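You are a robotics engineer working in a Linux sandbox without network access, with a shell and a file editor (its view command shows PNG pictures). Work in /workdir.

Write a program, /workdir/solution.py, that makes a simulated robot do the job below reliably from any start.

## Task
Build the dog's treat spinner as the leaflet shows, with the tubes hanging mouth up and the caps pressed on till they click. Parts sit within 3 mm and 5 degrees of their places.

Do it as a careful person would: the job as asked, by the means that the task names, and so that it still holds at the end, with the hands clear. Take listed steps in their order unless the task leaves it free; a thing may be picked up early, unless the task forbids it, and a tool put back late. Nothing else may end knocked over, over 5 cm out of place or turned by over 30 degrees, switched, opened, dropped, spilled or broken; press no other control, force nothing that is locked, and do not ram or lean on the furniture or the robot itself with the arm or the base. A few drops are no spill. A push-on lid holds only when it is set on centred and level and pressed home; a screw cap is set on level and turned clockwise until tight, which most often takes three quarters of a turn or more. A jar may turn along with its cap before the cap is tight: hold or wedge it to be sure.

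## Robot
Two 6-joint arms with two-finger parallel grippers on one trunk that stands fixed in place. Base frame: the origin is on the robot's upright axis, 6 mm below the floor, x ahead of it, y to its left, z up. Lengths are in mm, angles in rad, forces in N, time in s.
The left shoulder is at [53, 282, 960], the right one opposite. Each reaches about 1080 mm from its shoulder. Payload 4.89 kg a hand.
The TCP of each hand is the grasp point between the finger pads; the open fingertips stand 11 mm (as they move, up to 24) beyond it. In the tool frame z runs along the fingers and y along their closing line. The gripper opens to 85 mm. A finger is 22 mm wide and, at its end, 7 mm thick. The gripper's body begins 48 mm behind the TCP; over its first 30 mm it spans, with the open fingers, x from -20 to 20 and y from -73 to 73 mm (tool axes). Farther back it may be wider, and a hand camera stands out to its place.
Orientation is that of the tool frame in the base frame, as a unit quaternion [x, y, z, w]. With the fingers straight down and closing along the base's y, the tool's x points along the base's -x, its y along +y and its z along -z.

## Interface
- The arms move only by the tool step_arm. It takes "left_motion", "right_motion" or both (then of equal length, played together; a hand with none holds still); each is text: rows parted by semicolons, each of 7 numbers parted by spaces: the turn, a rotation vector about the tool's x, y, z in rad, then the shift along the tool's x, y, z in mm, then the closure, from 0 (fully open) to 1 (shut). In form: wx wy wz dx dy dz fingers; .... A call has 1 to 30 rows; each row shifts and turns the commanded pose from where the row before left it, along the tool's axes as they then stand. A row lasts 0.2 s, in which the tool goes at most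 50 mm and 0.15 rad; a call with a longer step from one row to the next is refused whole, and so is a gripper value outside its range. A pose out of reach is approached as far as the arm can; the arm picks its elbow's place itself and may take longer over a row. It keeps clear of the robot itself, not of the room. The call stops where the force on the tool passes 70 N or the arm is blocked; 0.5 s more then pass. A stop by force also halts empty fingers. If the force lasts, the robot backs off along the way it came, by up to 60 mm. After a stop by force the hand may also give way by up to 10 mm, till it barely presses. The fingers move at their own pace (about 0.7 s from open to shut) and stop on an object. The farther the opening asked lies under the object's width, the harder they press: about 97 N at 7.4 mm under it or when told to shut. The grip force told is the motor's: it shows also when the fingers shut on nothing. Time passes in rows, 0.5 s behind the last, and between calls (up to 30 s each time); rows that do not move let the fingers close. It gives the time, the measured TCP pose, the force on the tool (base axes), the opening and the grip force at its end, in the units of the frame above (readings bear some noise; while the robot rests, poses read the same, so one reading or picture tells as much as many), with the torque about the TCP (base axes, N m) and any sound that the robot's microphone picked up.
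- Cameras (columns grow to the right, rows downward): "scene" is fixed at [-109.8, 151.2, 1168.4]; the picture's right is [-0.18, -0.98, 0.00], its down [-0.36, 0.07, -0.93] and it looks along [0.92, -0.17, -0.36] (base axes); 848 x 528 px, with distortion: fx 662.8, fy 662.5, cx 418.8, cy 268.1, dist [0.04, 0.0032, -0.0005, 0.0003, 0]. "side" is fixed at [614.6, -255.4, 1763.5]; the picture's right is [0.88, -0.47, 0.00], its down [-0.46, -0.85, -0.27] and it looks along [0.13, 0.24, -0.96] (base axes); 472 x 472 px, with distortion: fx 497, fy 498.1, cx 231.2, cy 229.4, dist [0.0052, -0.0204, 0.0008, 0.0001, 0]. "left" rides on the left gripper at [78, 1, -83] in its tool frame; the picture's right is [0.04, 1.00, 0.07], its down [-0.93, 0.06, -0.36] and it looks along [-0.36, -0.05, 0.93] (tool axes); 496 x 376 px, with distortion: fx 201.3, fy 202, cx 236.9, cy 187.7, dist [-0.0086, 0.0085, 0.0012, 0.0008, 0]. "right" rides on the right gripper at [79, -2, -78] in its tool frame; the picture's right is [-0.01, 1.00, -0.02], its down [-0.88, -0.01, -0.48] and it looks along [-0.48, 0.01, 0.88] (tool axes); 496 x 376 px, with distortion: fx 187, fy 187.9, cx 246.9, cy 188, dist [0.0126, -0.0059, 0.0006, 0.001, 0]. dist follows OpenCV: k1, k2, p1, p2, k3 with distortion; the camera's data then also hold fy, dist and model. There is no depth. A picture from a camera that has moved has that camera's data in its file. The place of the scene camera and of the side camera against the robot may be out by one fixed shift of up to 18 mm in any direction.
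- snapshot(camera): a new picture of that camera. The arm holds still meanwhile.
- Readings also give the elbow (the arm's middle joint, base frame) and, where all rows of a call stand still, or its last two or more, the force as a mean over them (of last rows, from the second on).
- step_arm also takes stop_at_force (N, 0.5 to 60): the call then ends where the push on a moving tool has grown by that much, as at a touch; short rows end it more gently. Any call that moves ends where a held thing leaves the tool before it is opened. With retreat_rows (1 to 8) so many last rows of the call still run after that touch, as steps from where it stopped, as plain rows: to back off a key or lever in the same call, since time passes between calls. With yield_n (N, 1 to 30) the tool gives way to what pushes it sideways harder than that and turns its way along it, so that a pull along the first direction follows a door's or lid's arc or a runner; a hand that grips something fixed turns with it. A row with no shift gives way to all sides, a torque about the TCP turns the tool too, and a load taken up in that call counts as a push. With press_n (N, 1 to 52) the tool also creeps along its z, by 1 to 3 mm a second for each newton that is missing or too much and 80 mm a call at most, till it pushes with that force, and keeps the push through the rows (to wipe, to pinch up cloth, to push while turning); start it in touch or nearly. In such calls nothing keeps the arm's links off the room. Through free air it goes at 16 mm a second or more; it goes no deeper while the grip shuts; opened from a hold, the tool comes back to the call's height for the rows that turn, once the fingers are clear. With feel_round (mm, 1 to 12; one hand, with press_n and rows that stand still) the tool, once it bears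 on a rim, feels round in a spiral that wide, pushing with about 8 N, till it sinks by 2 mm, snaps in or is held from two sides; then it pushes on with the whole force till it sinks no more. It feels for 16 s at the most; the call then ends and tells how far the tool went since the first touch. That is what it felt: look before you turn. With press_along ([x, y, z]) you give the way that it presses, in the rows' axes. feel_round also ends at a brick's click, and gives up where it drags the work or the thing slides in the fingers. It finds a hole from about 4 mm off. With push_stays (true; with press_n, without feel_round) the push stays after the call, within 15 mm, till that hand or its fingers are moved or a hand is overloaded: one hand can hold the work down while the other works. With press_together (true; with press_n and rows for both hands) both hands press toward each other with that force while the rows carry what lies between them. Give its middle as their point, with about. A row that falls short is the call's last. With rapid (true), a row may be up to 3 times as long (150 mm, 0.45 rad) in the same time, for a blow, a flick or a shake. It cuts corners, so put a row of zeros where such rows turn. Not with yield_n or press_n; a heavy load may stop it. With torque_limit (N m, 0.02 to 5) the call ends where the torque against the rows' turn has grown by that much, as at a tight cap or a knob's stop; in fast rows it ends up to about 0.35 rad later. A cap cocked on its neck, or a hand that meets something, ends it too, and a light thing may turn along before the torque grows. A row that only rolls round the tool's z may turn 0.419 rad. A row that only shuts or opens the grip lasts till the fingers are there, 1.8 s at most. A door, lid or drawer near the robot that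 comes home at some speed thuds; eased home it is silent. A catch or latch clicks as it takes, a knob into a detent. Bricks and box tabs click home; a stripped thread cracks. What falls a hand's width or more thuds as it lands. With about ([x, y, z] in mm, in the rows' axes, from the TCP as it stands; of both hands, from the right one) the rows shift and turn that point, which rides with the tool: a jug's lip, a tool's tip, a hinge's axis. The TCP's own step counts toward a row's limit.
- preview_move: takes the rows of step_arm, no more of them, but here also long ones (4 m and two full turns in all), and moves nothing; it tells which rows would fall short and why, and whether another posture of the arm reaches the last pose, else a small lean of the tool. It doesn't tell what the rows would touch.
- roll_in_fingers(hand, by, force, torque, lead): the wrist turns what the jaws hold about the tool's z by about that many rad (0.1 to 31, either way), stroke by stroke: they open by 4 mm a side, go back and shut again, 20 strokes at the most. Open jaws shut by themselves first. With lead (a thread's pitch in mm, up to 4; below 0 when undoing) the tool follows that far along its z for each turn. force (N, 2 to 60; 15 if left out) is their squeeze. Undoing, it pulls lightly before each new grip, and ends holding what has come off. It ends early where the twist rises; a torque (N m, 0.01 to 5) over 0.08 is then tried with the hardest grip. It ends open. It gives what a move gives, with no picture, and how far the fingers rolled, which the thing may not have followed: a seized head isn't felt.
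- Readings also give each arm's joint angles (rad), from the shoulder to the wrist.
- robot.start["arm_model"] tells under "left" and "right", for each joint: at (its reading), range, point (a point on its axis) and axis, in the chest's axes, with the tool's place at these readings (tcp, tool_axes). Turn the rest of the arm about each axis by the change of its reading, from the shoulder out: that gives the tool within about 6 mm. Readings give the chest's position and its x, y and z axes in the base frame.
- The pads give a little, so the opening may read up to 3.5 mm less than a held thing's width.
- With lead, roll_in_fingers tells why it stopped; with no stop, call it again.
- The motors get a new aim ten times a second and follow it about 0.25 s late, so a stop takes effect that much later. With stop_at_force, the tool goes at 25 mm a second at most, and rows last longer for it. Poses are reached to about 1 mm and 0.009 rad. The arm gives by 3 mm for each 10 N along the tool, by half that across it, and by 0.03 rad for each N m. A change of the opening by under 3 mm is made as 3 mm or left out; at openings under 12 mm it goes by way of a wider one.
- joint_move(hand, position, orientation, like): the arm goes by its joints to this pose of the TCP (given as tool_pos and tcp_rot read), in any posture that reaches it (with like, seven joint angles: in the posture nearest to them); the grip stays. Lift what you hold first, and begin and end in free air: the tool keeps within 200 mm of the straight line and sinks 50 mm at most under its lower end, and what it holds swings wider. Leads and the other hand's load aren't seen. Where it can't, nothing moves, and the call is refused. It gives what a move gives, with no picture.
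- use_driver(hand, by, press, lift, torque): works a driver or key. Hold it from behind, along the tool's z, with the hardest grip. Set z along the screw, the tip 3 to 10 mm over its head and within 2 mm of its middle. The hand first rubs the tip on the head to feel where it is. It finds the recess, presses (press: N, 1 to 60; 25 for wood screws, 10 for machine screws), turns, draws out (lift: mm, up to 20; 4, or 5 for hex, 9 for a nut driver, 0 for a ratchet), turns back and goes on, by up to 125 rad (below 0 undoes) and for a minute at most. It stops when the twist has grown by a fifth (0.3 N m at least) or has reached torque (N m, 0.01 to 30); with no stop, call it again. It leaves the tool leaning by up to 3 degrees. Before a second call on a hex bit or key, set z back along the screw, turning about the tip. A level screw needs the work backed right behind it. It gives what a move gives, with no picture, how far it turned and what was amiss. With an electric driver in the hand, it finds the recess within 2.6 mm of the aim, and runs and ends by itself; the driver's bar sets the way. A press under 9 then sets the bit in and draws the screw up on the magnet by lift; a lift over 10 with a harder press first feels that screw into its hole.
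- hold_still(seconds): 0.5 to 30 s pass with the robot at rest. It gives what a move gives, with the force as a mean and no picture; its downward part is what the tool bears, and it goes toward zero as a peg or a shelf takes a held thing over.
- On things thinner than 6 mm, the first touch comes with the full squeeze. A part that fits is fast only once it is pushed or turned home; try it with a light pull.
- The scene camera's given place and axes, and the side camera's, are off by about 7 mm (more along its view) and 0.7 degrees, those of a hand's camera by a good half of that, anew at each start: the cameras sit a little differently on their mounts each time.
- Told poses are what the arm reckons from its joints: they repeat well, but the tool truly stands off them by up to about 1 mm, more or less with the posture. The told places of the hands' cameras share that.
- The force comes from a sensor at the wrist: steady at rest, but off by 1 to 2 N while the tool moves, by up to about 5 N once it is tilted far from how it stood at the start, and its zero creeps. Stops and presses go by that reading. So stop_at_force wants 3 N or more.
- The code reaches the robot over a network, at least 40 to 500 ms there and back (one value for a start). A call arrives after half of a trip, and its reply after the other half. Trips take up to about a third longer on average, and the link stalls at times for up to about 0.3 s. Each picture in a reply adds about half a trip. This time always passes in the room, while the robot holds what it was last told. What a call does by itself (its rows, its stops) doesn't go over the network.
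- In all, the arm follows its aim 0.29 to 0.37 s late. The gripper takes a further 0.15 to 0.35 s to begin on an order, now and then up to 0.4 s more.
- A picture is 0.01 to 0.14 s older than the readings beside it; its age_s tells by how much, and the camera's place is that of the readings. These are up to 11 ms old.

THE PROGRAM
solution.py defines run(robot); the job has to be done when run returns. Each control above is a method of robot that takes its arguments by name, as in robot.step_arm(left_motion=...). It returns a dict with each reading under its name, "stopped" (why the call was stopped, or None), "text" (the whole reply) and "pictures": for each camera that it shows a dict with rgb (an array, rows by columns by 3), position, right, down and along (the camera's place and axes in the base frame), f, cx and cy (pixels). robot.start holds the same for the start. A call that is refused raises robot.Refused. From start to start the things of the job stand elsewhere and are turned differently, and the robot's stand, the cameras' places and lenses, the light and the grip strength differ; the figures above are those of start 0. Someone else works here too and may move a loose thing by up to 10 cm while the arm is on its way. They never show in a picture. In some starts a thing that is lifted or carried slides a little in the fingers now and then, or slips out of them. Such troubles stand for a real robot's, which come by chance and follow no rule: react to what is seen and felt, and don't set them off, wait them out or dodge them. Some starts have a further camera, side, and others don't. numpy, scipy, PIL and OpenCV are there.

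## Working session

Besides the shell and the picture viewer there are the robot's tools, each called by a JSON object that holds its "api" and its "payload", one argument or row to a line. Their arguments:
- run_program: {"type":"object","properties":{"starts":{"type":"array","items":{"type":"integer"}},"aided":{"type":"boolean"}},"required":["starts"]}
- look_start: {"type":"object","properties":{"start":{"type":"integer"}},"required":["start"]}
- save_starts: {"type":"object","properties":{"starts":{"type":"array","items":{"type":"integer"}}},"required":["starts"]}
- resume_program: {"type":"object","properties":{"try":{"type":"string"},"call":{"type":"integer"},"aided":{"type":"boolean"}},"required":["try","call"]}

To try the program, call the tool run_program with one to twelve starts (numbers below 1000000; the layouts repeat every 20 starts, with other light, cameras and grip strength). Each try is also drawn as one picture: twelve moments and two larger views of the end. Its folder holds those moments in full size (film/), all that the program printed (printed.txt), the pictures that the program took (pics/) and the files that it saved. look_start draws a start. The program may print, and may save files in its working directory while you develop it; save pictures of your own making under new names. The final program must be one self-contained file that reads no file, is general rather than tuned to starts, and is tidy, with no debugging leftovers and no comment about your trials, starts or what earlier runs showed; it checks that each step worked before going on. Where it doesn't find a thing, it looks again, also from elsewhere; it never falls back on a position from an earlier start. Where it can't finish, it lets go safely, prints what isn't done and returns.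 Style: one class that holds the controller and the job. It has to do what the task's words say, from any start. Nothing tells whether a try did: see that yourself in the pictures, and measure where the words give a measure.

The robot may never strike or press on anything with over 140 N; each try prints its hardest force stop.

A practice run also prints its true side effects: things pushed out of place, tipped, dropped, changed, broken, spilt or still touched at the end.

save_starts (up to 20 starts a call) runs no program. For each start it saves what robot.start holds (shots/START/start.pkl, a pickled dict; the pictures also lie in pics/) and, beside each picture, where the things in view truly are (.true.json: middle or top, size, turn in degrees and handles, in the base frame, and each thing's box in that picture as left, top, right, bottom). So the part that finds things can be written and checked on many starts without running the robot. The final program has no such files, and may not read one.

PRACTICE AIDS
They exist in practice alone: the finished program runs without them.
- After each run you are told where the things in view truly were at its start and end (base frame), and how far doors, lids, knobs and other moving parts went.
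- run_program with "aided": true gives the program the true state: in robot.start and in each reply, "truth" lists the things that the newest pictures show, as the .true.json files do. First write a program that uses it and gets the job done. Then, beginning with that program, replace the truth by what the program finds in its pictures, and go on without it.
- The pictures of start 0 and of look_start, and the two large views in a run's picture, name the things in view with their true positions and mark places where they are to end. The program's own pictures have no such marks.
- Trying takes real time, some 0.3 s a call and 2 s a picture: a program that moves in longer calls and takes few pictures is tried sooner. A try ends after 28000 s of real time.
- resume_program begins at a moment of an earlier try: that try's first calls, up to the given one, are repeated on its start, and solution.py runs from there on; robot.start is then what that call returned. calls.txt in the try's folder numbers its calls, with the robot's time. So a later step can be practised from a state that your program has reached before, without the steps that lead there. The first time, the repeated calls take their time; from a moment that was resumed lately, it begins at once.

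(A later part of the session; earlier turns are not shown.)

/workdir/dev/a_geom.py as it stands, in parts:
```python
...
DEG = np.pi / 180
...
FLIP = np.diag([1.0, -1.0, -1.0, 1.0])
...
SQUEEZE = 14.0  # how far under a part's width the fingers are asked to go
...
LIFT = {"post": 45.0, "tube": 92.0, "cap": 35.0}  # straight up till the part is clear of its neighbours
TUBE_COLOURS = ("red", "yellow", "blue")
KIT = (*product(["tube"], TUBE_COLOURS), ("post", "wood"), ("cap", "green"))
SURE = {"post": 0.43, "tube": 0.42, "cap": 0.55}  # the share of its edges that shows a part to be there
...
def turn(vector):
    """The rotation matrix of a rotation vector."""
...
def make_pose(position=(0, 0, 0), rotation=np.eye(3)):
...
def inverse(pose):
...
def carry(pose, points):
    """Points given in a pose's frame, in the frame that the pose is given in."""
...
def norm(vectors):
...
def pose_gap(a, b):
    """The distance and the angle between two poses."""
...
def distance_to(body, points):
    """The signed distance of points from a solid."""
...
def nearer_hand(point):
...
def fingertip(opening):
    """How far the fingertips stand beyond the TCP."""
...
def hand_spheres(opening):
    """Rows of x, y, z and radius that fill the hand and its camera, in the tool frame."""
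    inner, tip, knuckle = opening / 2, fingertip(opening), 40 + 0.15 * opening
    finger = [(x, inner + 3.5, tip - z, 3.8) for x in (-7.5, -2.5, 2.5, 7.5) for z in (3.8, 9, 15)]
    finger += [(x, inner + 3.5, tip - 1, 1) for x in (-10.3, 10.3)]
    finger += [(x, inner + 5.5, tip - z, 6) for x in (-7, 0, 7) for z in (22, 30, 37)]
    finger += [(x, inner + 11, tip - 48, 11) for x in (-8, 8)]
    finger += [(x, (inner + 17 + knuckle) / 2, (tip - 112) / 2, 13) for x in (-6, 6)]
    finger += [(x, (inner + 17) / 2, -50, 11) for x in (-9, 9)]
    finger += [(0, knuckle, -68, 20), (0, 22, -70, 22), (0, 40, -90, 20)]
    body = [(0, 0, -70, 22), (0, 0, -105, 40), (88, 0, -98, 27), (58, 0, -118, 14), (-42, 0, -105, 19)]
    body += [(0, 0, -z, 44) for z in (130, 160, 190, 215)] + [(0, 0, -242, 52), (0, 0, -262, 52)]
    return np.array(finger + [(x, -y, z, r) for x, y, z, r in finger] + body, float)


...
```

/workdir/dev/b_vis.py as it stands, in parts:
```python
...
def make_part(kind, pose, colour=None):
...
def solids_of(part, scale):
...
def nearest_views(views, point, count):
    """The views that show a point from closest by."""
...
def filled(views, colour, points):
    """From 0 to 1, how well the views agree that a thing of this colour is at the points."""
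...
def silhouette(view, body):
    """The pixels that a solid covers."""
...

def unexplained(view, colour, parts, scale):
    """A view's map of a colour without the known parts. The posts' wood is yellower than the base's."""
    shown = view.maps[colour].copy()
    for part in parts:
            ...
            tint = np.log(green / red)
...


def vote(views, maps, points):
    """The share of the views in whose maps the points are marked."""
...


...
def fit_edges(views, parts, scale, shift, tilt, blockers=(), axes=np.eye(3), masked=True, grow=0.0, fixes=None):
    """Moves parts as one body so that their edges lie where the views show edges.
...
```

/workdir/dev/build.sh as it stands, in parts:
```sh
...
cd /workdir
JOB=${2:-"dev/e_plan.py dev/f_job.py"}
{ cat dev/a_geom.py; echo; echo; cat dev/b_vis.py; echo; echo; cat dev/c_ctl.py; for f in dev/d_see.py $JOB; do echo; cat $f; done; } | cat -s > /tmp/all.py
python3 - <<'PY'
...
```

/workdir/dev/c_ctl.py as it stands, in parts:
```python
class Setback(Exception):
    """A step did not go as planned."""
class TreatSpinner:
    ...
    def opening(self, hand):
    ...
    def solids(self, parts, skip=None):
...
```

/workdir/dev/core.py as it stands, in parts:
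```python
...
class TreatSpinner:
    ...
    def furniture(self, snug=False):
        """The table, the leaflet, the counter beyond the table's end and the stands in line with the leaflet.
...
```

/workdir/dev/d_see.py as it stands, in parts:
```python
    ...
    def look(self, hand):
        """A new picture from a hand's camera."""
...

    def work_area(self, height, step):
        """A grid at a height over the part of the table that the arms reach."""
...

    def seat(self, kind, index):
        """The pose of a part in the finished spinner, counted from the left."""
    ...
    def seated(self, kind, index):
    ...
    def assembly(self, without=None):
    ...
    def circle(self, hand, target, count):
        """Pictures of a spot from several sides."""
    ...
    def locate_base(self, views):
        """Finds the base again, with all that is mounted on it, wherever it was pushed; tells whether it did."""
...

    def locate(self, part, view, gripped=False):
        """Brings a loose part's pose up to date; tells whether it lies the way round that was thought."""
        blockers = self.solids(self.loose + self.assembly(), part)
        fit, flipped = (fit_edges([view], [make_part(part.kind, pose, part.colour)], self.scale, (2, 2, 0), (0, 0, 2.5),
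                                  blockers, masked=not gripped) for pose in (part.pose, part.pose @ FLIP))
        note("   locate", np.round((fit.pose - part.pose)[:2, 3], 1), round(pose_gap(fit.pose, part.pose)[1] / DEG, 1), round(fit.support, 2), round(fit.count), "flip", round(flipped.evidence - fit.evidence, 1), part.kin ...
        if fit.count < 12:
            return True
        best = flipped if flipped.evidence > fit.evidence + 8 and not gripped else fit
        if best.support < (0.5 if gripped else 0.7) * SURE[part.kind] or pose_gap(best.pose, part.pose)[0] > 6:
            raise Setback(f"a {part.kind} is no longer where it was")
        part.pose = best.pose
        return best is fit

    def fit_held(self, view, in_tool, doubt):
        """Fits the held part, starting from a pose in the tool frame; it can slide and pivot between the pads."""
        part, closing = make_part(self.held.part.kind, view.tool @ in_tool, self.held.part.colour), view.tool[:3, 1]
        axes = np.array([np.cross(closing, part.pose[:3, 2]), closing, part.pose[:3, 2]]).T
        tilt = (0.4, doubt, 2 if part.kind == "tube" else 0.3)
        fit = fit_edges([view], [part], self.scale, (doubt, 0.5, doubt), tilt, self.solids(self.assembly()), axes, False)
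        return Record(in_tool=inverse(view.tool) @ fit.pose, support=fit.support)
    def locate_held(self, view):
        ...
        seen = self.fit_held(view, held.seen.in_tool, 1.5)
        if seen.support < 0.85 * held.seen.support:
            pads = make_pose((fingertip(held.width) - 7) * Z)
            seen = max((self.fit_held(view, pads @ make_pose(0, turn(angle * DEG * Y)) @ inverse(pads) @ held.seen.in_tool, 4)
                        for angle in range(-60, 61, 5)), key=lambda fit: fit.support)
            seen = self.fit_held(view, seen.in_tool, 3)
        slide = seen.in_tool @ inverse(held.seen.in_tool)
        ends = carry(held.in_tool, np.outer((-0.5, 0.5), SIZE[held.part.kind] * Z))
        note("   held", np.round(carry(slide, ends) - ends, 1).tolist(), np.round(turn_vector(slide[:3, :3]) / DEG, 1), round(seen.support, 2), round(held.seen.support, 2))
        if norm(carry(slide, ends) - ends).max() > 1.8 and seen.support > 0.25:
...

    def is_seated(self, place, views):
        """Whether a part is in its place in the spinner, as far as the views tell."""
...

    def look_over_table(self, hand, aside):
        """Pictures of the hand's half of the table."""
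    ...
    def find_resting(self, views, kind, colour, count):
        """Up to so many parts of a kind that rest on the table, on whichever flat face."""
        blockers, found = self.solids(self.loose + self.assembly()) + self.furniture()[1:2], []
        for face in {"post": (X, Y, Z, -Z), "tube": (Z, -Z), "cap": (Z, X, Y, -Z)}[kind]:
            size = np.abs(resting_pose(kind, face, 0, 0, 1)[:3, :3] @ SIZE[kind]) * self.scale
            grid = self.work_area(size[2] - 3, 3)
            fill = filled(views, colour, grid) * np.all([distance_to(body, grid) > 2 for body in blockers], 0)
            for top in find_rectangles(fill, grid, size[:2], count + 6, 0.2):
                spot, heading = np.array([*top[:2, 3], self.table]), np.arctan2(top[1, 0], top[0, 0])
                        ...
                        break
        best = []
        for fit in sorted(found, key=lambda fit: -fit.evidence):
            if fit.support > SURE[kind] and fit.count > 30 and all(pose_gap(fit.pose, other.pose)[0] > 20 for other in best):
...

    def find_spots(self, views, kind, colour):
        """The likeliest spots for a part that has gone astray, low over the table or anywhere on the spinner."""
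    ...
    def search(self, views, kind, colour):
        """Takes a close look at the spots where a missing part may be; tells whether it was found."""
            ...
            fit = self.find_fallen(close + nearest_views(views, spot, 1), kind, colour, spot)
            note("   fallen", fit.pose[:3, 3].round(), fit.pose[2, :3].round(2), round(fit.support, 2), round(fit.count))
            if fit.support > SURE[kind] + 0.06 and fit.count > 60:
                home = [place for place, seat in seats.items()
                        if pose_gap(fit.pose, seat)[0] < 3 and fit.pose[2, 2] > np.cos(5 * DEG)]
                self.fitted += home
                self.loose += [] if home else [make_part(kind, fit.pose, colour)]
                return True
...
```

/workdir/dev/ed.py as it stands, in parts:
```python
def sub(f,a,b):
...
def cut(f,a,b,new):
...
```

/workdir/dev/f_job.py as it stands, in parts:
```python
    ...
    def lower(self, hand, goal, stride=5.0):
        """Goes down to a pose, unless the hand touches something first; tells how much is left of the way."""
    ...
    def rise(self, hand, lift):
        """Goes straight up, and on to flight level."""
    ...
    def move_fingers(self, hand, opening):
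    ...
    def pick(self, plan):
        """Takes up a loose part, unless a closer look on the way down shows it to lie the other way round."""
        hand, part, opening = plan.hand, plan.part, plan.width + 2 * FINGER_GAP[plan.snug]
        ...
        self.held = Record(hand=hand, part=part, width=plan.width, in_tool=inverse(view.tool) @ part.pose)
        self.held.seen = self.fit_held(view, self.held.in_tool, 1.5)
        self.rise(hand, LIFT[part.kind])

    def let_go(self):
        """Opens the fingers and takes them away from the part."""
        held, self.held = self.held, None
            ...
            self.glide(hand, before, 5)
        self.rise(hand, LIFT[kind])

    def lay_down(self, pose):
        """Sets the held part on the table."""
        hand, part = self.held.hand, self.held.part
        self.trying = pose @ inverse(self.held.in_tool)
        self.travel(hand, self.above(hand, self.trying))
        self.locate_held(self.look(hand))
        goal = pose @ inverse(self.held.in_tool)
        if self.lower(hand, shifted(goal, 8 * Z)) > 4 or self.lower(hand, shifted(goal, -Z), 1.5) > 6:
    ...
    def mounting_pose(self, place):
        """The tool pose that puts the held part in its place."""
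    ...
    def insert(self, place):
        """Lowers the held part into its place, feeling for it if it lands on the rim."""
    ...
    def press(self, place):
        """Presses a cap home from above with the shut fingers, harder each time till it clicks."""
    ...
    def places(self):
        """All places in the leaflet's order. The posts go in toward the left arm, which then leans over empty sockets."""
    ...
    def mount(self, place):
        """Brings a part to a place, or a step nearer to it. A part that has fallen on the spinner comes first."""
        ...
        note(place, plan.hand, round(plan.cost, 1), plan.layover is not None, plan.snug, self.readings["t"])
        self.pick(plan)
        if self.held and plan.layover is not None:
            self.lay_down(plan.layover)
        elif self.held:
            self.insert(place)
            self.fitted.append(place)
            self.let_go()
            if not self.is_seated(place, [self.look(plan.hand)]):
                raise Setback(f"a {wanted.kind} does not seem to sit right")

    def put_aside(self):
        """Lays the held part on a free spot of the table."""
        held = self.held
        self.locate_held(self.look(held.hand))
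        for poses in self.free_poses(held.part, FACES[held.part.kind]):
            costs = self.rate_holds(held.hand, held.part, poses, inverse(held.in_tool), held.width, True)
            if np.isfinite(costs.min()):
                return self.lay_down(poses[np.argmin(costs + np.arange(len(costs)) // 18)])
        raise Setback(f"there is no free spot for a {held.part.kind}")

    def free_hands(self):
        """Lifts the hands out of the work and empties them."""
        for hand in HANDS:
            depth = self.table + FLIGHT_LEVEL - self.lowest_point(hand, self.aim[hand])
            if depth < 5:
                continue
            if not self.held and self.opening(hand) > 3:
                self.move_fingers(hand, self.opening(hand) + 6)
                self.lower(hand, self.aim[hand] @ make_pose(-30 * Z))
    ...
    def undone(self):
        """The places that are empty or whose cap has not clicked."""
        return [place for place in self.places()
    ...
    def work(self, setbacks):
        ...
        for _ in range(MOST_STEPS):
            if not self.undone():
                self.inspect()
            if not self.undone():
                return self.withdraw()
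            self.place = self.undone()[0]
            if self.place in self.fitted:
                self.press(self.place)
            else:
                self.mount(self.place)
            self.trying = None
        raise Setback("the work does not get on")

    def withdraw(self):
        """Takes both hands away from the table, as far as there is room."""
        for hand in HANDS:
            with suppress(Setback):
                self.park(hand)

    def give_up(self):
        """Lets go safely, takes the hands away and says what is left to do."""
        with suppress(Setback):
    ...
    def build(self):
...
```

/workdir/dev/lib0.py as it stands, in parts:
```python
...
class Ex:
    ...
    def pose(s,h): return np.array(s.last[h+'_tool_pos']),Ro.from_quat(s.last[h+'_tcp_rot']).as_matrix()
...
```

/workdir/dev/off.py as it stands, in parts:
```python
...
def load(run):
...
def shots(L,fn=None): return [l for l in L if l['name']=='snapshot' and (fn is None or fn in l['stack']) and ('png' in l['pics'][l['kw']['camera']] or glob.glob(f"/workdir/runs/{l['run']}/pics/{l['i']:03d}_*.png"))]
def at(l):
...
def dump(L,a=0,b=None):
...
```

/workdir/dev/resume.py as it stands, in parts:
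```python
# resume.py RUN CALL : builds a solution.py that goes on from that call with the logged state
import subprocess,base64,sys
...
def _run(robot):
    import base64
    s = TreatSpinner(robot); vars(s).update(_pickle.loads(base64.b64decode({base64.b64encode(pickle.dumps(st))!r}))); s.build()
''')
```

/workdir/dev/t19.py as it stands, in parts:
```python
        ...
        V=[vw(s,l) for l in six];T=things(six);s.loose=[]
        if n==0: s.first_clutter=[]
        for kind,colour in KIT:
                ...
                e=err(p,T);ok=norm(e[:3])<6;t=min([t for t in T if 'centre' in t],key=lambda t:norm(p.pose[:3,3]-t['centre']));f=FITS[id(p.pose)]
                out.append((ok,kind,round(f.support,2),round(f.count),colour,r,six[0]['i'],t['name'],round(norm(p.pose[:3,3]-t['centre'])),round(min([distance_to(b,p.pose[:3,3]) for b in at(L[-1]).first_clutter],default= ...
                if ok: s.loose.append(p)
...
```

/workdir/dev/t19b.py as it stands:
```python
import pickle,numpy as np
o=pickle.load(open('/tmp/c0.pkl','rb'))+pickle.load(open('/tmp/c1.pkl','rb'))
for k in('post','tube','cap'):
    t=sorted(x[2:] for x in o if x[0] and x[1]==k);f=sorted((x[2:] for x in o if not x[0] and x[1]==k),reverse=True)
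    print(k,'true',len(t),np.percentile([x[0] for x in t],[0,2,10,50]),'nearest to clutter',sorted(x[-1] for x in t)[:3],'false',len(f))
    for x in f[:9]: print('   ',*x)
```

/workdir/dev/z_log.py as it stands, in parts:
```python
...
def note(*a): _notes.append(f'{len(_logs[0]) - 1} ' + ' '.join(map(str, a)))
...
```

```bash
cd /workdir/dev; python3 - <<'E'
from ed import *
# finger model
sub('a_geom.py','''    finger += [(x, inner + 3.5, tip - 1, 1) for x in (-10.3, 10.3)]
    finger += [(x, inner + 5.5, tip - z, 6) for x in (-7, 0, 7) for z in (22, 30, 37)]
''','''    finger += [(x, inner + 6.5, tip - 1, 1) for x in (-10.3, -3.5, 3.5, 10.3)]
    finger += [(x, inner + 6.5, tip - z, 7) for x in (-6, 0, 6) for z in (22, 30, 37)]
''')
# spill
sub('b_vis.py','''def unexplained(''','''def spill(view, part, scale):
    """The share of a part's surroundings in a view that has the part's colour."""
    apart = cv2.distanceTransform(np.uint8(~silhouette(view, solids_of(part, scale)[0])), cv2.DIST_L2, 3)
    ring = (apart > 1) & (apart < 5)
    return view.maps[part.colour][ring].sum() / (ring.sum() + 1)


def unexplained(''')
cut('d_see.py','''        best = []
        for fit in sorted(found''','''    def find_spots''','''        parts, scores = [], []
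        for fit in sorted(found, key=lambda fit: -fit.evidence):
            apart = all(distance_to(body, fit.pose[:3, 3]) > 6 for body in self.solids(parts))
            if apart and fit.support > SURE[kind] and fit.count > 30:
                parts.append(make_part(kind, fit.pose, colour))
                spills = [spill(view, parts[-1], self.scale) for view in nearest_views(views, fit.pose[:3, 3], 4)]
                scores.append(fit.support - 0.5 * min(spills, default=1))
        return [parts[i] for i in np.argsort(scores)[::-1][:count] if scores[i] > SURE[kind]]

''')
# locate
cut('d_see.py','''    def locate(self, part''','''    def fit_held''','''    def locate(self, part, view, gripped=False):
        """Brings a loose part's pose up to date; tells whether it lies the way round that was thought."""
        def fitted(pose, yaw):
            return fit_edges([view], [make_part(part.kind, pose, part.colour)], self.scale, (2, 2, 0), (0, 0, yaw),
                             self.solids(self.loose + self.assembly(), part), masked=not gripped)

        fit, sight = fitted(part.pose, 2.5), carry(inverse(part.pose), view.pose[:3, 3])
        if fit.count < 12:
            return True
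        changes = [FLIP] if part.kind != "cap" or abs(sight[2]) > 0.45 * norm(sight) else []
        changes += [make_pose(0, turn(spin * DEG * Z)) for spin in range(12, 180, 12) if part.kind == "tube"]
        best = max([fit] + [fitted(part.pose @ change, 4) for change in changes if not gripped],
                   key=lambda found: found.evidence + (found is fit) * (2 if part.kind == "cap" else 6))
        note("   locate", np.round((fit.pose - part.pose)[:2, 3], 1), round(pose_gap(best.pose, part.pose)[1] / DEG, 1), round(best.support, 2), round(fit.count), "other", round(best.evidence - fit.evidence, 1), part.kind, gripped)
        if best.support < (0.5 if gripped else 0.7) * SURE[part.kind] or pose_gap(best.pose, part.pose)[0] > 6:
            raise Setback(f"a {part.kind} is no longer where it was")
        part.pose = best.pose
        return best is fit

''')
cut('d_see.py','''        if seen.support < 0.85 * held.seen.support:''','''        slide = seen''','''        if seen.support < 0.85 * held.seen.support:
            pads = make_pose((fingertip(held.width) - 7) * Z)
            pivots = [pads @ make_pose(0, turn(angle * DEG * Y)) @ inverse(pads) for angle in range(-60, 61, 5)]
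            far = max((self.fit_held(view, pivot @ held.seen.in_tool, 4) for pivot in pivots),
                      key=lambda fit: fit.support)
            if far.support > seen.support + 0.12:
                seen = self.fit_held(view, far.in_tool, 3)
''')
cut('d_see.py','''    def is_seated(''','''    def look_over_table''','''    def find_mounted(self, place, views):
        """The part as it sits in its place in the spinner, or None if the views show that it isn't there."""
        part = self.seated(*place)
        fit = fit_edges(views, [part], self.scale, (1, 1, 2), (1.5, 1.5, 1.5), self.solids(self.assembly(place)))
        distance, angle = pose_gap(fit.pose, part.pose)
        note("   seated", place, np.round((inverse(part.pose) @ fit.pose)[:3, 3], 1), round(angle / DEG, 1), round(fit.support, 2), round(fit.count))
        if fit.count < 20:
            return part
        there = fit.support > 0.7 * SURE[part.kind] and distance < 6 and angle < 8 * DEG
        return make_part(part.kind, fit.pose, part.colour) if there else None

    def inspect(self):
        """Looks at the spinner from several sides, for parts that are gone from their places or sit askew."""
        views = self.circle(nearer_hand(self.base.pose[:3, 3]), self.base.pose[:3, 3] + 30 * Z, 4)
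        if not self.locate_base(views):
            raise Setback("the base is not to be seen")
        found = {place: self.find_mounted(place, views) for place in self.fitted}
        bearing = [("post", index) for index in range(4)
                   if any(map(found.get, (("tube", index - 1), ("tube", index), ("cap", index))))]
        self.fitted = [place for place in self.fitted if found[place] or place in bearing]
        self.askew = {place: found[place] for place in self.fitted if place[0] != "post"
                      and np.greater(pose_gap(found[place].pose, self.seat(*place)), TOLERANCE).any()}
        return views

''')
sub('a_geom.py','''TUBE_COLOURS =''','''TOLERANCE = 3.0, 5 * DEG
TUBE_COLOURS =''')
sub('c_ctl.py','''        self.trying = None
''','''        self.askew = {}
        self.trying = None
''')
sub('d_see.py','''if pose_gap(fit.pose, seat)[0] < 3 and fit.pose[2, 2] > np.cos(5 * DEG)]''','''if pose_gap(fit.pose, seat)[0] < 5 and fit.pose[2, 2] > np.cos(7 * DEG)]''')
# job
sub('f_job.py','''        self.held.seen = self.fit_held(view, self.held.in_tool, 1.5)
        self.rise(hand, LIFT[part.kind])
''','''        self.held.seen = self.fit_held(view, self.held.in_tool, 1.5)
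''')
sub('f_job.py','"""Takes up a loose part, unless','"""Grips a loose part, unless')
sub('f_job.py','''        """Opens the fingers and takes them away from the part."""''','''        """Opens the fingers, takes them away and feels whether they are empty. Gives a picture of what was left."""''')
sub('f_job.py','''        self.rise(hand, LIFT[kind])

    def lay_down''','''        self.rise(hand, LIFT[kind])
        view = self.look(hand)
        self.move_fingers(hand, held.width - SQUEEZE)
        if self.opening(hand) > held.width - 7:
            self.held = held
            raise Setback(f"a {kind} clung to a finger")
        return view

    def lay_down''')
cut('f_job.py','''        self.pick(plan)
        if self.held and plan.layover''','''    def put_aside''','''        self.pick(plan)
        if not self.held:
            return
        self.rise(plan.hand, LIFT[wanted.kind])
        if plan.layover is not None:
            return self.lay_down(plan.layover)
        self.insert(place)
        self.fitted.append(place)
        if not self.find_mounted(place, [self.let_go()]):
            raise Setback(f"a {wanted.kind} does not seem to sit right")

    def straighten(self, place):
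        """Grips a part that sits askew and eases it into its place."""
        part = self.askew.pop(place)
        self.fitted.remove(place)
        try:
            plan = self.plan([part], place, snug=True)
            if not plan or plan.layover is not None:
                raise Setback(f"a {part.kind} sits askew where no hand gets at it")
            note("straighten", place, plan.hand, round(plan.cost, 1))
            self.pick(plan)
            if self.held:
                self.lower(plan.hand, self.mounting_pose(place), 1.2)
                self.let_go()
        finally:
            self.fitted.append(place)

''')
sub('f_job.py','np.argmin(costs + np.arange(len(costs)) // 18)','np.argmin(costs + 3 * (np.arange(len(costs)) // 18))')
cut('f_job.py','''        """The places that are empty or whose''','''    def work''','''        """The places that are empty or whose cap has not clicked, or else those whose part sits askew."""
        return [place for place in self.places()
                if place not in self.fitted or (place[0] == "cap" and place not in self.clicked)] or list(self.askew)

''')
sub('f_job.py','''            if self.place in self.fitted:
                self.press(self.place)
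            else:
                self.mount(self.place)
''','''            if self.place not in self.fitted:
                self.mount(self.place)
            elif self.place[0] == "cap" and self.place not in self.clicked:
                self.press(self.place)
            else:
                self.straighten(self.place)
''')
E
./build.sh dev; export OMP_NUM_THREADS=1; sed -i 's/round(f.support,2),round(f.count)/round(f.support-.5*min([spill(v,p,s.scale) for v in nearest_views(V,p.pose[:3,3],4)]),2),round(f.count)/' t19.py;  python3 t19.py 018 0 & python3 t19.py 018 1; wait; python3 t19b.py; grep -h seated ../runs/018*/notes.txt | python3 -c "
import sys,re,numpy as np
D={}
for x in sys.stdin:
    m=re.search(r\"'(\w+)'.*\] (\S+) (\S+) (\d+)\",x);D.setdefault(m[1],[]).append((float(m[3]),int(m[4])))
for k,v in D.items(): print(k,len(v),sorted(v)[:12])"
```

```text
1730 dev/core.py
post true 61 [0.53  0.586 0.69  0.76 ] nearest to clutter [199, 201, 201] false 0
tube true 62 [0.51  0.52  0.571 0.655] nearest to clutter [42, 48, 48] false 1
    0.48 45 blue 018_start23 516 forked post 42 182
cap true 120 [0.66   0.6838 0.74   0.8   ] nearest to clutter [45, 61, 61] false 1
    0.59 248 green 018_start13 276 ear wipes box 24 -14
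post 196 [(0.39, 174), (0.41, 50), (0.47, 258), (0.48, 262), (0.48, 263), (0.48, 266), (0.48, 268), (0.49, 264), (0.49, 264), (0.5, 258), (0.52, 153), (0.55, 62)]
tube 127 [(0.53, 90), (0.53, 436), (0.54, 88), (0.58, 396), (0.58, 408), (0.6, 374), (0.61, 385), (0.62, 273), (0.62, 388), (0.64, 386), (0.64, 429), (0.64, 433)]
cap 129 [(0.0, 63), (0.0, 226), (0.0, 269), (0.01, 63), (0.32, 221), (0.46, 48), (0.48, 212), (0.56, 243), (0.57, 203), (0.58, 220), (0.59, 229), (0.63, 242)]
```

```bash
cd /workdir/dev; python3 - <<'E'
from ed import *
sub('d_see.py','0.5 * min(spills, default=1))','0.5 * np.mean(spills or 1))')
sub('d_see.py','''            fill = filled(views, colour, grid) * np.all([distance_to(body, grid) > 2 for body in blockers], 0)
''','''            fill = filled(views, colour, grid) * free
''')
sub('d_see.py','''        for face in {"post": (X, Y, Z, -Z)''','''        free = np.all([distance_to(body, self.work_area(12, 3)) > 2 for body in blockers], 0)
        for face in {"post": (X, Y, Z, -Z)''')
sub('f_job.py','''            if not self.undone():
                self.inspect()
            if not self.undone():
                return self.withdraw()
''','''            if not self.undone():
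                self.inspect()
                break
''')
sub('f_job.py','''        raise Setback("the work does not get on")
''','''        if self.undone():
            raise Setback(f"a {self.undone()[0][0]} is not as it should be")
        self.withdraw()
''')
sub('resume.py','''; s.build()
''','''
    with suppress(Setback):
        {sys.argv[3] if len(sys.argv)>3 else 'pass'}
    s.build()
''')
sub('t19.py','.5*min(','.5*np.mean(')
E
./build.sh dev; export OMP_NUM_THREADS=1;  python3 t19.py 012,018 0 & python3 t19.py 012,018 1; wait; python3 t19b.py; python3 resume.py 018_start5 263 "s.held=_pickle.loads(base64.b64decode($(python3 -c "
from off import *
import base64
print(base64.b64encode(pickle.dumps(at(load('018_start5')[263]).held)))"))); s.let_go(); print('no cling')"
```

```text
1732 dev/core.py
post true 79 [0.52  0.558 0.66  0.75 ] nearest to clutter [199, 201, 201] false 0
tube true 80 [0.51   0.5158 0.57   0.64  ] nearest to clutter [42, 48, 48] false 1
    0.48 45 blue 018_start23 516 forked post 42 182
cap true 160 [0.66   0.6818 0.74   0.8   ] nearest to clutter [45, 61, 61] false 1
    0.59 248 green 018_start13 276 ear wipes box 24 -14
1732 dev/core.pyTraceback (most recent call last):
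  File "/workdir/dev/t19.py", line 26, in <module>
    e=err(p,T);ok=norm(e[:3])<6;t=min([t for t in T if 'centre' in t],key=lambda t:norm(p.pose[:3,3]-t['centre']));f=FITS[id(p.pose)]
                                  ~~~^^^^^^^^^^^^^^^^^^^^^^^^^^^^^^^^^^^^^^^^^^^^^^^^^^^^^^^^^^^^^^^^^^^^^^^^^^^^^
ValueError: min() iterable argument is empty
```

{"api": "resume_program", "payload": {
  "try": "018_start5",
  "call": 263,
  "aided": true
}}

```text
start 5: the program ran to its end; ended at 833 s after 164 calls; force stops 0; side effects: none; picture: runs/019_start5/film.png
truly, at the start (base frame, mm): spinner base middle [874.0, 89.0, 756.0], turned -84.0 degrees; forked post middle [712.0, 310.0, 748.0], turned -6.0 degrees; forked post middle [668.0, 396.0, 748.0], turned 12.0 degrees; forked post middle [843.0, 305.0, 748.0], turned -9.0 degrees; forked post middle [841.0, 391.0, 748.0], turned 0.0 degrees; treat tube middle [791.0, -270.0, 779.0], turned 174.0 degrees; treat tube middle [917.0, -151.0, 779.0], turned 134.0 degrees; treat tube middle [689.0, -268.0, 779.0], turned 51.0 degrees; keeper cap middle [916.0, 454.0, 748.0], turned -97.0 degrees; keeper cap middle [762.0, 16.0, 748.0], turned -67.0 degrees; keeper cap middle [719.0, -138.0, 748.0], turned -151.0 degrees; keeper cap middle [703.0, -35.0, 748.0], turned -174.0 degrees; paw balm tin middle [718.0, -369.0, 755.0], turned -120.0 degrees; puppy chews box middle [776.0, -455.0, 780.0], turned -40.0 degrees; kitten pate tin middle [885.0, -363.0, 756.0], turned -64.0 degrees; ear wipes box middle [942.0, -287.0, 752.0], turned -41.0 degrees
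truly, at the end (base frame, mm): spinner base middle [868.0, 94.0, 756.0], turned -83.0 degrees; forked post middle [873.0, 56.0, 805.0], turned -83.0 degrees; forked post middle [882.0, -21.0, 805.0], turned -83.0 degrees; forked post middle [864.0, 133.0, 805.0], turned -83.0 degrees; forked post middle [854.0, 209.0, 805.0], turned -83.0 degrees; treat tube middle [859.0, 171.0, 825.0], turned 97.0 degrees; treat tube middle [869.0, 94.0, 825.0], turned -84.0 degrees; treat tube middle [878.0, 18.0, 825.0], turned 96.0 degrees; keeper cap middle [882.0, -21.0, 860.0], turned 97.0 degrees; keeper cap middle [864.0, 133.0, 860.0], turned 97.0 degrees; keeper cap middle [873.0, 56.0, 860.0], turned 98.0 degrees; keeper cap middle [854.0, 209.0, 860.0], turned 98.0 degrees
truly, parts that move: shelter carton left wall turns from 90 (shut) to 0 (open) degrees: 2 at the start, 2 to 2 on the way, 2 at the end; kitchen scale tare button slides from 0 (shut) to 2 (open) mm: -0 at the start, -0 to -0 on the way, -0 at the end
The spinner is built.
cpu 11 calls 165
```

```bash
cd /workdir/dev; sed -i 's/        if n==0: s.first_clutter=\[\]/        if not T: continue/' t19.py; export OMP_NUM_THREADS=1;  python3 t19.py 012,018 0 & python3 t19.py 012,018 1; wait; python3 t19b.py; python3 -c "
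from off import *
dump(load('019_start5'),1,14)"
```

```text
post true 91 [0.46 0.52 0.63 0.74] nearest to clutter [199, 201, 201] false 0
tube true 89 [0.49   0.5176 0.568  0.65  ] nearest to clutter [42, 48, 48] false 0
cap true 187 [0.58  0.636 0.726 0.8  ] nearest to clutter [45, 61, 61] false 0
1 549 move_fingers<let_go<_run l [853.7 209.7 876.1] F [-2.7 -0.1 -0.8] w 53.2 0  
2 550 rise<let_go<_run l [854.4 210.3 911.5] F [ 0.2 -0.1 -0.1] w 53.2 0  
3 snapshot let_go<_run
4 552 move_fingers<let_go<_run l [854.4 210.  911.2] F [0.1 0.  0.1] w 42.8 92  
5 snapshot put_aside<free_hands<work<_run
6 556 travel<lay_down<put_aside<free_hands<work<_run l [691.7  55.3 910. ] F [-0.3  0.4  0. ] w 42.8 92  
7 snapshot lay_down<put_aside<free_hands<work<_run
8 562 lower<lay_down<put_aside<free_hands<work<_run l [690.7  55.1 772.3] F [-0.2  0.3 -0.1] w 42.8 93 5.0  
9 565 lower<lay_down<put_aside<free_hands<work<_run l [690.5  55.6 765.1] F [0.8 1.5 3.4] w 42.8 93 5.0  
10 566 move_fingers<let_go<lay_down<put_aside<free_hands<work<_run l [689.7  55.4 763.3] F [-0.1 -0.1  0. ] w 53.2 0  
11 568 rise<let_go<lay_down<put_aside<free_hands<work<_run l [690.2  55.4 904.5] F [ 0.2  0.  -0.1] w 53.2 0  
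12 snapshot let_go<lay_down<put_aside<free_hands<work<_run
13 570 move_fingers<let_go<lay_down<put_aside<free_hands<work<_run l [690.2  55.4 904.5] F [ 0.3  0.3 -0.2] w 27.2 0  
```

```bash
cd /workdir/dev; python3 - <<'E'
from ed import *
cut('b_vis.py','def spill(','def unexplained(','')
sub('b_vis.py','''def vote(''','''def spill(views, part, known, scale):
    """The share of a part's surroundings that has its colour: large where it is but a piece of a bigger thing."""
    shares = []
    for view in nearest_views(views, part.pose[:3, 3], 4):
        apart = cv2.distanceTransform(np.uint8(~silhouette(view, solids_of(part, scale)[0])), cv2.DIST_L2, 3)
        ring = (apart > 1) & (apart < 5)
        shares.append(unexplained(view, part.colour, known, scale)[ring].sum() / (ring.sum() + 1))
    return np.mean(shares or 1)


def vote(''')
cut('d_see.py','''                spills = [''','''        return [parts[i]''','''                scores.append(fit.support - 0.5 * spill(views, parts[-1], known, self.scale))
''')
sub('d_see.py','''        blockers, found = self.solids(self.loose + self.assembly()) + self.furniture()[1:2], []
''','''        known, found = self.loose + self.assembly(), []
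        blockers = self.solids(known) + self.furniture()[1:2]
''')
cut('d_see.py','''            note("   fallen"''','''                home =''','''            part = make_part(kind, fit.pose, colour)
            score = fit.support - 0.5 * spill(close, part, self.loose + self.assembly(), self.scale)
            note("   fallen", fit.pose[:3, 3].round(), fit.pose[2, :3].round(2), round(fit.support, 2), round(score, 2), round(fit.count))
            if score > SURE[kind] + 0.04 and fit.count > 60:
''')
sub('d_see.py','[] if home else [make_part(kind, fit.pose, colour)]','[] if home else [part]')
sub('t19.py','np.mean([spill(v,p,s.scale) for v in nearest_views(V,p.pose[:3,3],4)])','spill(V,p,s.assembly(),s.scale)')
E
python3 resume.py 018_start2 355 "s.place=p=('tube',2); part=s.seated(*p); s.fitted.remove(p); plan=s.plan([part],p,True); s.pick(plan); s.glide(plan.hand, shifted(s.aim[plan.hand], 5.5*s.base.pose[:3,0]),1); s.let_go(); s.fitted.append(p)"
```

```text
1737 dev/core.py
```

{"api": "resume_program", "payload": {
  "try": "018_start2",
  "call": 355,
  "aided": true
}}

```text
start 2: the program ran to its end; ended at 742 s after 44 calls; force stops 0; side effects: none; picture: runs/020_start2/film.png
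truly, at the start (base frame, mm): spinner base middle [778.0, -110.0, 754.0], turned -103.0 degrees; forked post middle [646.0, 118.0, 746.0], turned 11.0 degrees; forked post middle [640.0, 193.0, 746.0], turned 2.0 degrees; forked post middle [841.0, 129.0, 746.0], turned -15.0 degrees; forked post middle [855.0, 221.0, 746.0], turned 14.0 degrees; treat tube middle [570.0, -336.0, 780.0], turned -33.0 degrees; treat tube middle [690.0, -359.0, 780.0], turned -133.0 degrees; treat tube middle [765.0, -399.0, 780.0], turned -130.0 degrees; keeper cap middle [671.0, 295.0, 746.0], turned 126.0 degrees; keeper cap middle [591.0, -259.0, 746.0], turned 29.0 degrees; keeper cap middle [641.0, -169.0, 746.0], turned -2.0 degrees; keeper cap middle [580.0, -24.0, 746.0], turned 70.0 degrees; paw balm tin middle [577.0, -482.0, 751.0], turned -76.0 degrees; puppy chews box middle [624.0, -627.0, 753.0], turned -48.0 degrees; ear wipes box middle [778.0, -473.0, 749.0], turned -65.0 degrees; kitten pate tin middle [740.0, -648.0, 752.0], turned 38.0 degrees
truly, at the end (base frame, mm): spinner base middle [778.0, -110.0, 754.0], turned -103.0 degrees; forked post middle [750.0, -234.0, 808.0], turned -103.0 degrees; forked post middle [769.0, -151.0, 808.0], turned -103.0 degrees; forked post middle [787.0, -69.0, 808.0], turned -102.0 degrees; forked post middle [806.0, 14.0, 808.0], turned -103.0 degrees; treat tube middle [796.0, -28.0, 829.0], turned 77.0 degrees; treat tube middle [778.0, -110.0, 829.0], turned -103.0 degrees; treat tube middle [760.0, -193.0, 829.0], turned -103.0 degrees; keeper cap middle [750.0, -234.0, 868.0], turned 78.0 degrees; keeper cap middle [787.0, -69.0, 868.0], turned 78.0 degrees; keeper cap middle [806.0, 14.0, 868.0], turned 77.0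 degrees; keeper cap middle [769.0, -151.0, 868.0], turned 77.0 degrees; paw balm tin middle [577.0, -482.0, 751.0], turned -76.0 degrees; puppy chews box middle [624.0, -627.0, 753.0], turned -48.0 degrees
truly, parts that move: shelter carton left bottom flap turns from 90 (shut) to 0 (open) degrees: 0 at the start, 0 to 0 on the way, 0 at the end
The spinner is built.
cpu 6 calls 45
```

```bash
cd /workdir; sed 's/ \+/ /g' runs/020_start2/notes.txt | grep -vE "seated \('(post|cap)', [012]|seated \('tube', [01]" | cut -c1-110; cd dev; python3 -c "
from off import *
L=load('020_start2');dump(L,7,14)
last=None
for l in shots(L):
    x=[(t['name'][:6],t['centre']) for t in l['truth'] or [] if 'centre' in t and -240<t['centre'][1]<-180]
    if x!=last: print(l['i'],x)
    last=x
"
```

```text
3 locate [ 0. -1.1] 0.0 0.64 80 other 0.0 tube False
5 locate [ 0.1 -0.2] 0.0 0.66 80 other 0.0 tube False
8 locate [-0.3 0.3] 0.5 0.64 74 other 0.0 tube True
27 BASE [ 0.6 -0.2] 0.1 0.69 1768
35 BASE [-0.3 -0.1] 0.0 0.58 2453
35 seated ('post', 3) [-0.2 0.1 -0.4] 1.2 0.63 71
35 seated ('cap', 3) [-0.2 -0. 0.3] 1.0 0.62 278
35 seated ('tube', 2) [0.6 0.6 0.9] 0.9 0.65 397
43 BASE [ 0.1 -0.1] 0.1 0.6 2445
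43 seated ('post', 3) [ 0.1 -0.2 -0.6] 1.2 0.69 67
43 seated ('cap', 3) [-0.1 -0.1 -0.5] 1.2 0.67 277
43 seated ('tube', 2) [0.5 0.7 0.5] 0.3 0.6 395
7 678 move_fingers<pick<_run r [ 760.3 -192.   861.1] F [ 0.9 -0.8  0.9] w 48.9 65  
8 snapshot pick<_run
9 680 _run r [ 759.5 -197.   861.8] F [0.7 0.6 1.1] w 48.9 64  
10 682 move_fingers<let_go<_run r [ 759.4 -197.1  861. ] F [ 0.7 -0.4  0.1] w 60.3 0  
11 684 rise<let_go<_run r [ 759.4 -197.3  952.8] F [ 0.9 -0.1 -1.1] w 60.3 0  
12 snapshot let_go<_run
13 686 move_fingers<let_go<_run r [ 759.5 -197.3  953.1] F [ 0.9  0.  -1.4] w 34.5 0  
3 [('forked', [750.0, -234.0, 808.0]), ('treat ', [760.0, -192.0, 829.0]), ('keeper', [750.0, -234.0, 868.0])]
12 [('forked', [750.0, -234.0, 808.0]), ('treat ', [760.0, -193.0, 829.0]), ('keeper', [750.0, -234.0, 868.0])]
```

```bash
cd /workdir/dev; python3 resume.py 018_start2 355 "s.place=p=('tube',2); part=s.seated(*p); s.fitted.remove(p); plan=s.plan([part],p,True); s.pick(plan); ax=s.seat(*p)@make_pose(PIN_HEIGHT*s.scale*Z); s.glide(plan.hand, ax@make_pose(0,turn(8*DEG*X))@inverse(ax)@s.aim[plan.hand],1); s.let_go(); s.fitted.append(p); s.inspect(); print('askew',list(s.askew)); s.askew={p:s.seated(*p),('cap',1):s.seated('cap',1)}; s.straighten(p); s.place=('cap',1); s.straighten(s.place); print('straightened')"
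```

```text
1737 dev/core.py
```

{"api": "resume_program", "payload": {
  "try": "018_start2",
  "call": 355,
  "aided": true
}}

```text
start 2: the program ran to its end; ended at 801 s after 79 calls; force stops 0; side effects: none; picture: runs/021_start2/film.png
truly, at the start (base frame, mm): spinner base middle [778.0, -110.0, 754.0], turned -103.0 degrees; forked post middle [646.0, 118.0, 746.0], turned 11.0 degrees; forked post middle [640.0, 193.0, 746.0], turned 2.0 degrees; forked post middle [841.0, 129.0, 746.0], turned -15.0 degrees; forked post middle [855.0, 221.0, 746.0], turned 14.0 degrees; treat tube middle [570.0, -336.0, 780.0], turned -33.0 degrees; treat tube middle [690.0, -359.0, 780.0], turned -133.0 degrees; treat tube middle [765.0, -399.0, 780.0], turned -130.0 degrees; keeper cap middle [671.0, 295.0, 746.0], turned 126.0 degrees; keeper cap middle [591.0, -259.0, 746.0], turned 29.0 degrees; keeper cap middle [641.0, -169.0, 746.0], turned -2.0 degrees; keeper cap middle [580.0, -24.0, 746.0], turned 70.0 degrees; paw balm tin middle [577.0, -482.0, 751.0], turned -76.0 degrees; puppy chews box middle [624.0, -627.0, 753.0], turned -48.0 degrees; ear wipes box middle [778.0, -473.0, 749.0], turned -65.0 degrees; kitten pate tin middle [740.0, -648.0, 752.0], turned 38.0 degrees
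truly, at the end (base frame, mm): spinner base middle [778.0, -110.0, 754.0], turned -103.0 degrees; forked post middle [750.0, -234.0, 808.0], turned -103.0 degrees; forked post middle [769.0, -151.0, 808.0], turned -103.0 degrees; forked post middle [787.0, -69.0, 808.0], turned -103.0 degrees; forked post middle [806.0, 14.0, 808.0], turned -103.0 degrees; treat tube middle [796.0, -28.0, 829.0], turned 77.0 degrees; treat tube middle [778.0, -110.0, 829.0], turned -102.0 degrees; treat tube middle [760.0, -192.0, 829.0], turned -102.0 degrees; keeper cap middle [750.0, -234.0, 868.0], turned 78.0 degrees; keeper cap middle [788.0, -68.0, 868.0], turned 77.0 degrees; keeper cap middle [806.0, 14.0, 868.0], turned 77.0 degrees; keeper cap middle [769.0, -151.0, 868.0], turned 77.0 degrees; paw balm tin middle [577.0, -482.0, 751.0], turned -76.0 degrees; puppy chews box middle [624.0, -627.0, 753.0], turned -48.0 degrees
truly, parts that move: shelter carton left bottom flap turns from 90 (shut) to 0 (open) degrees: 0 at the start, 0 to 0 on the way, 0 at the end
askew []
straightened
The spinner is built.
cpu 12 calls 80
```

```bash
cd /workdir/dev; ./build.sh dev
```

```text
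1737 dev/core.py
```

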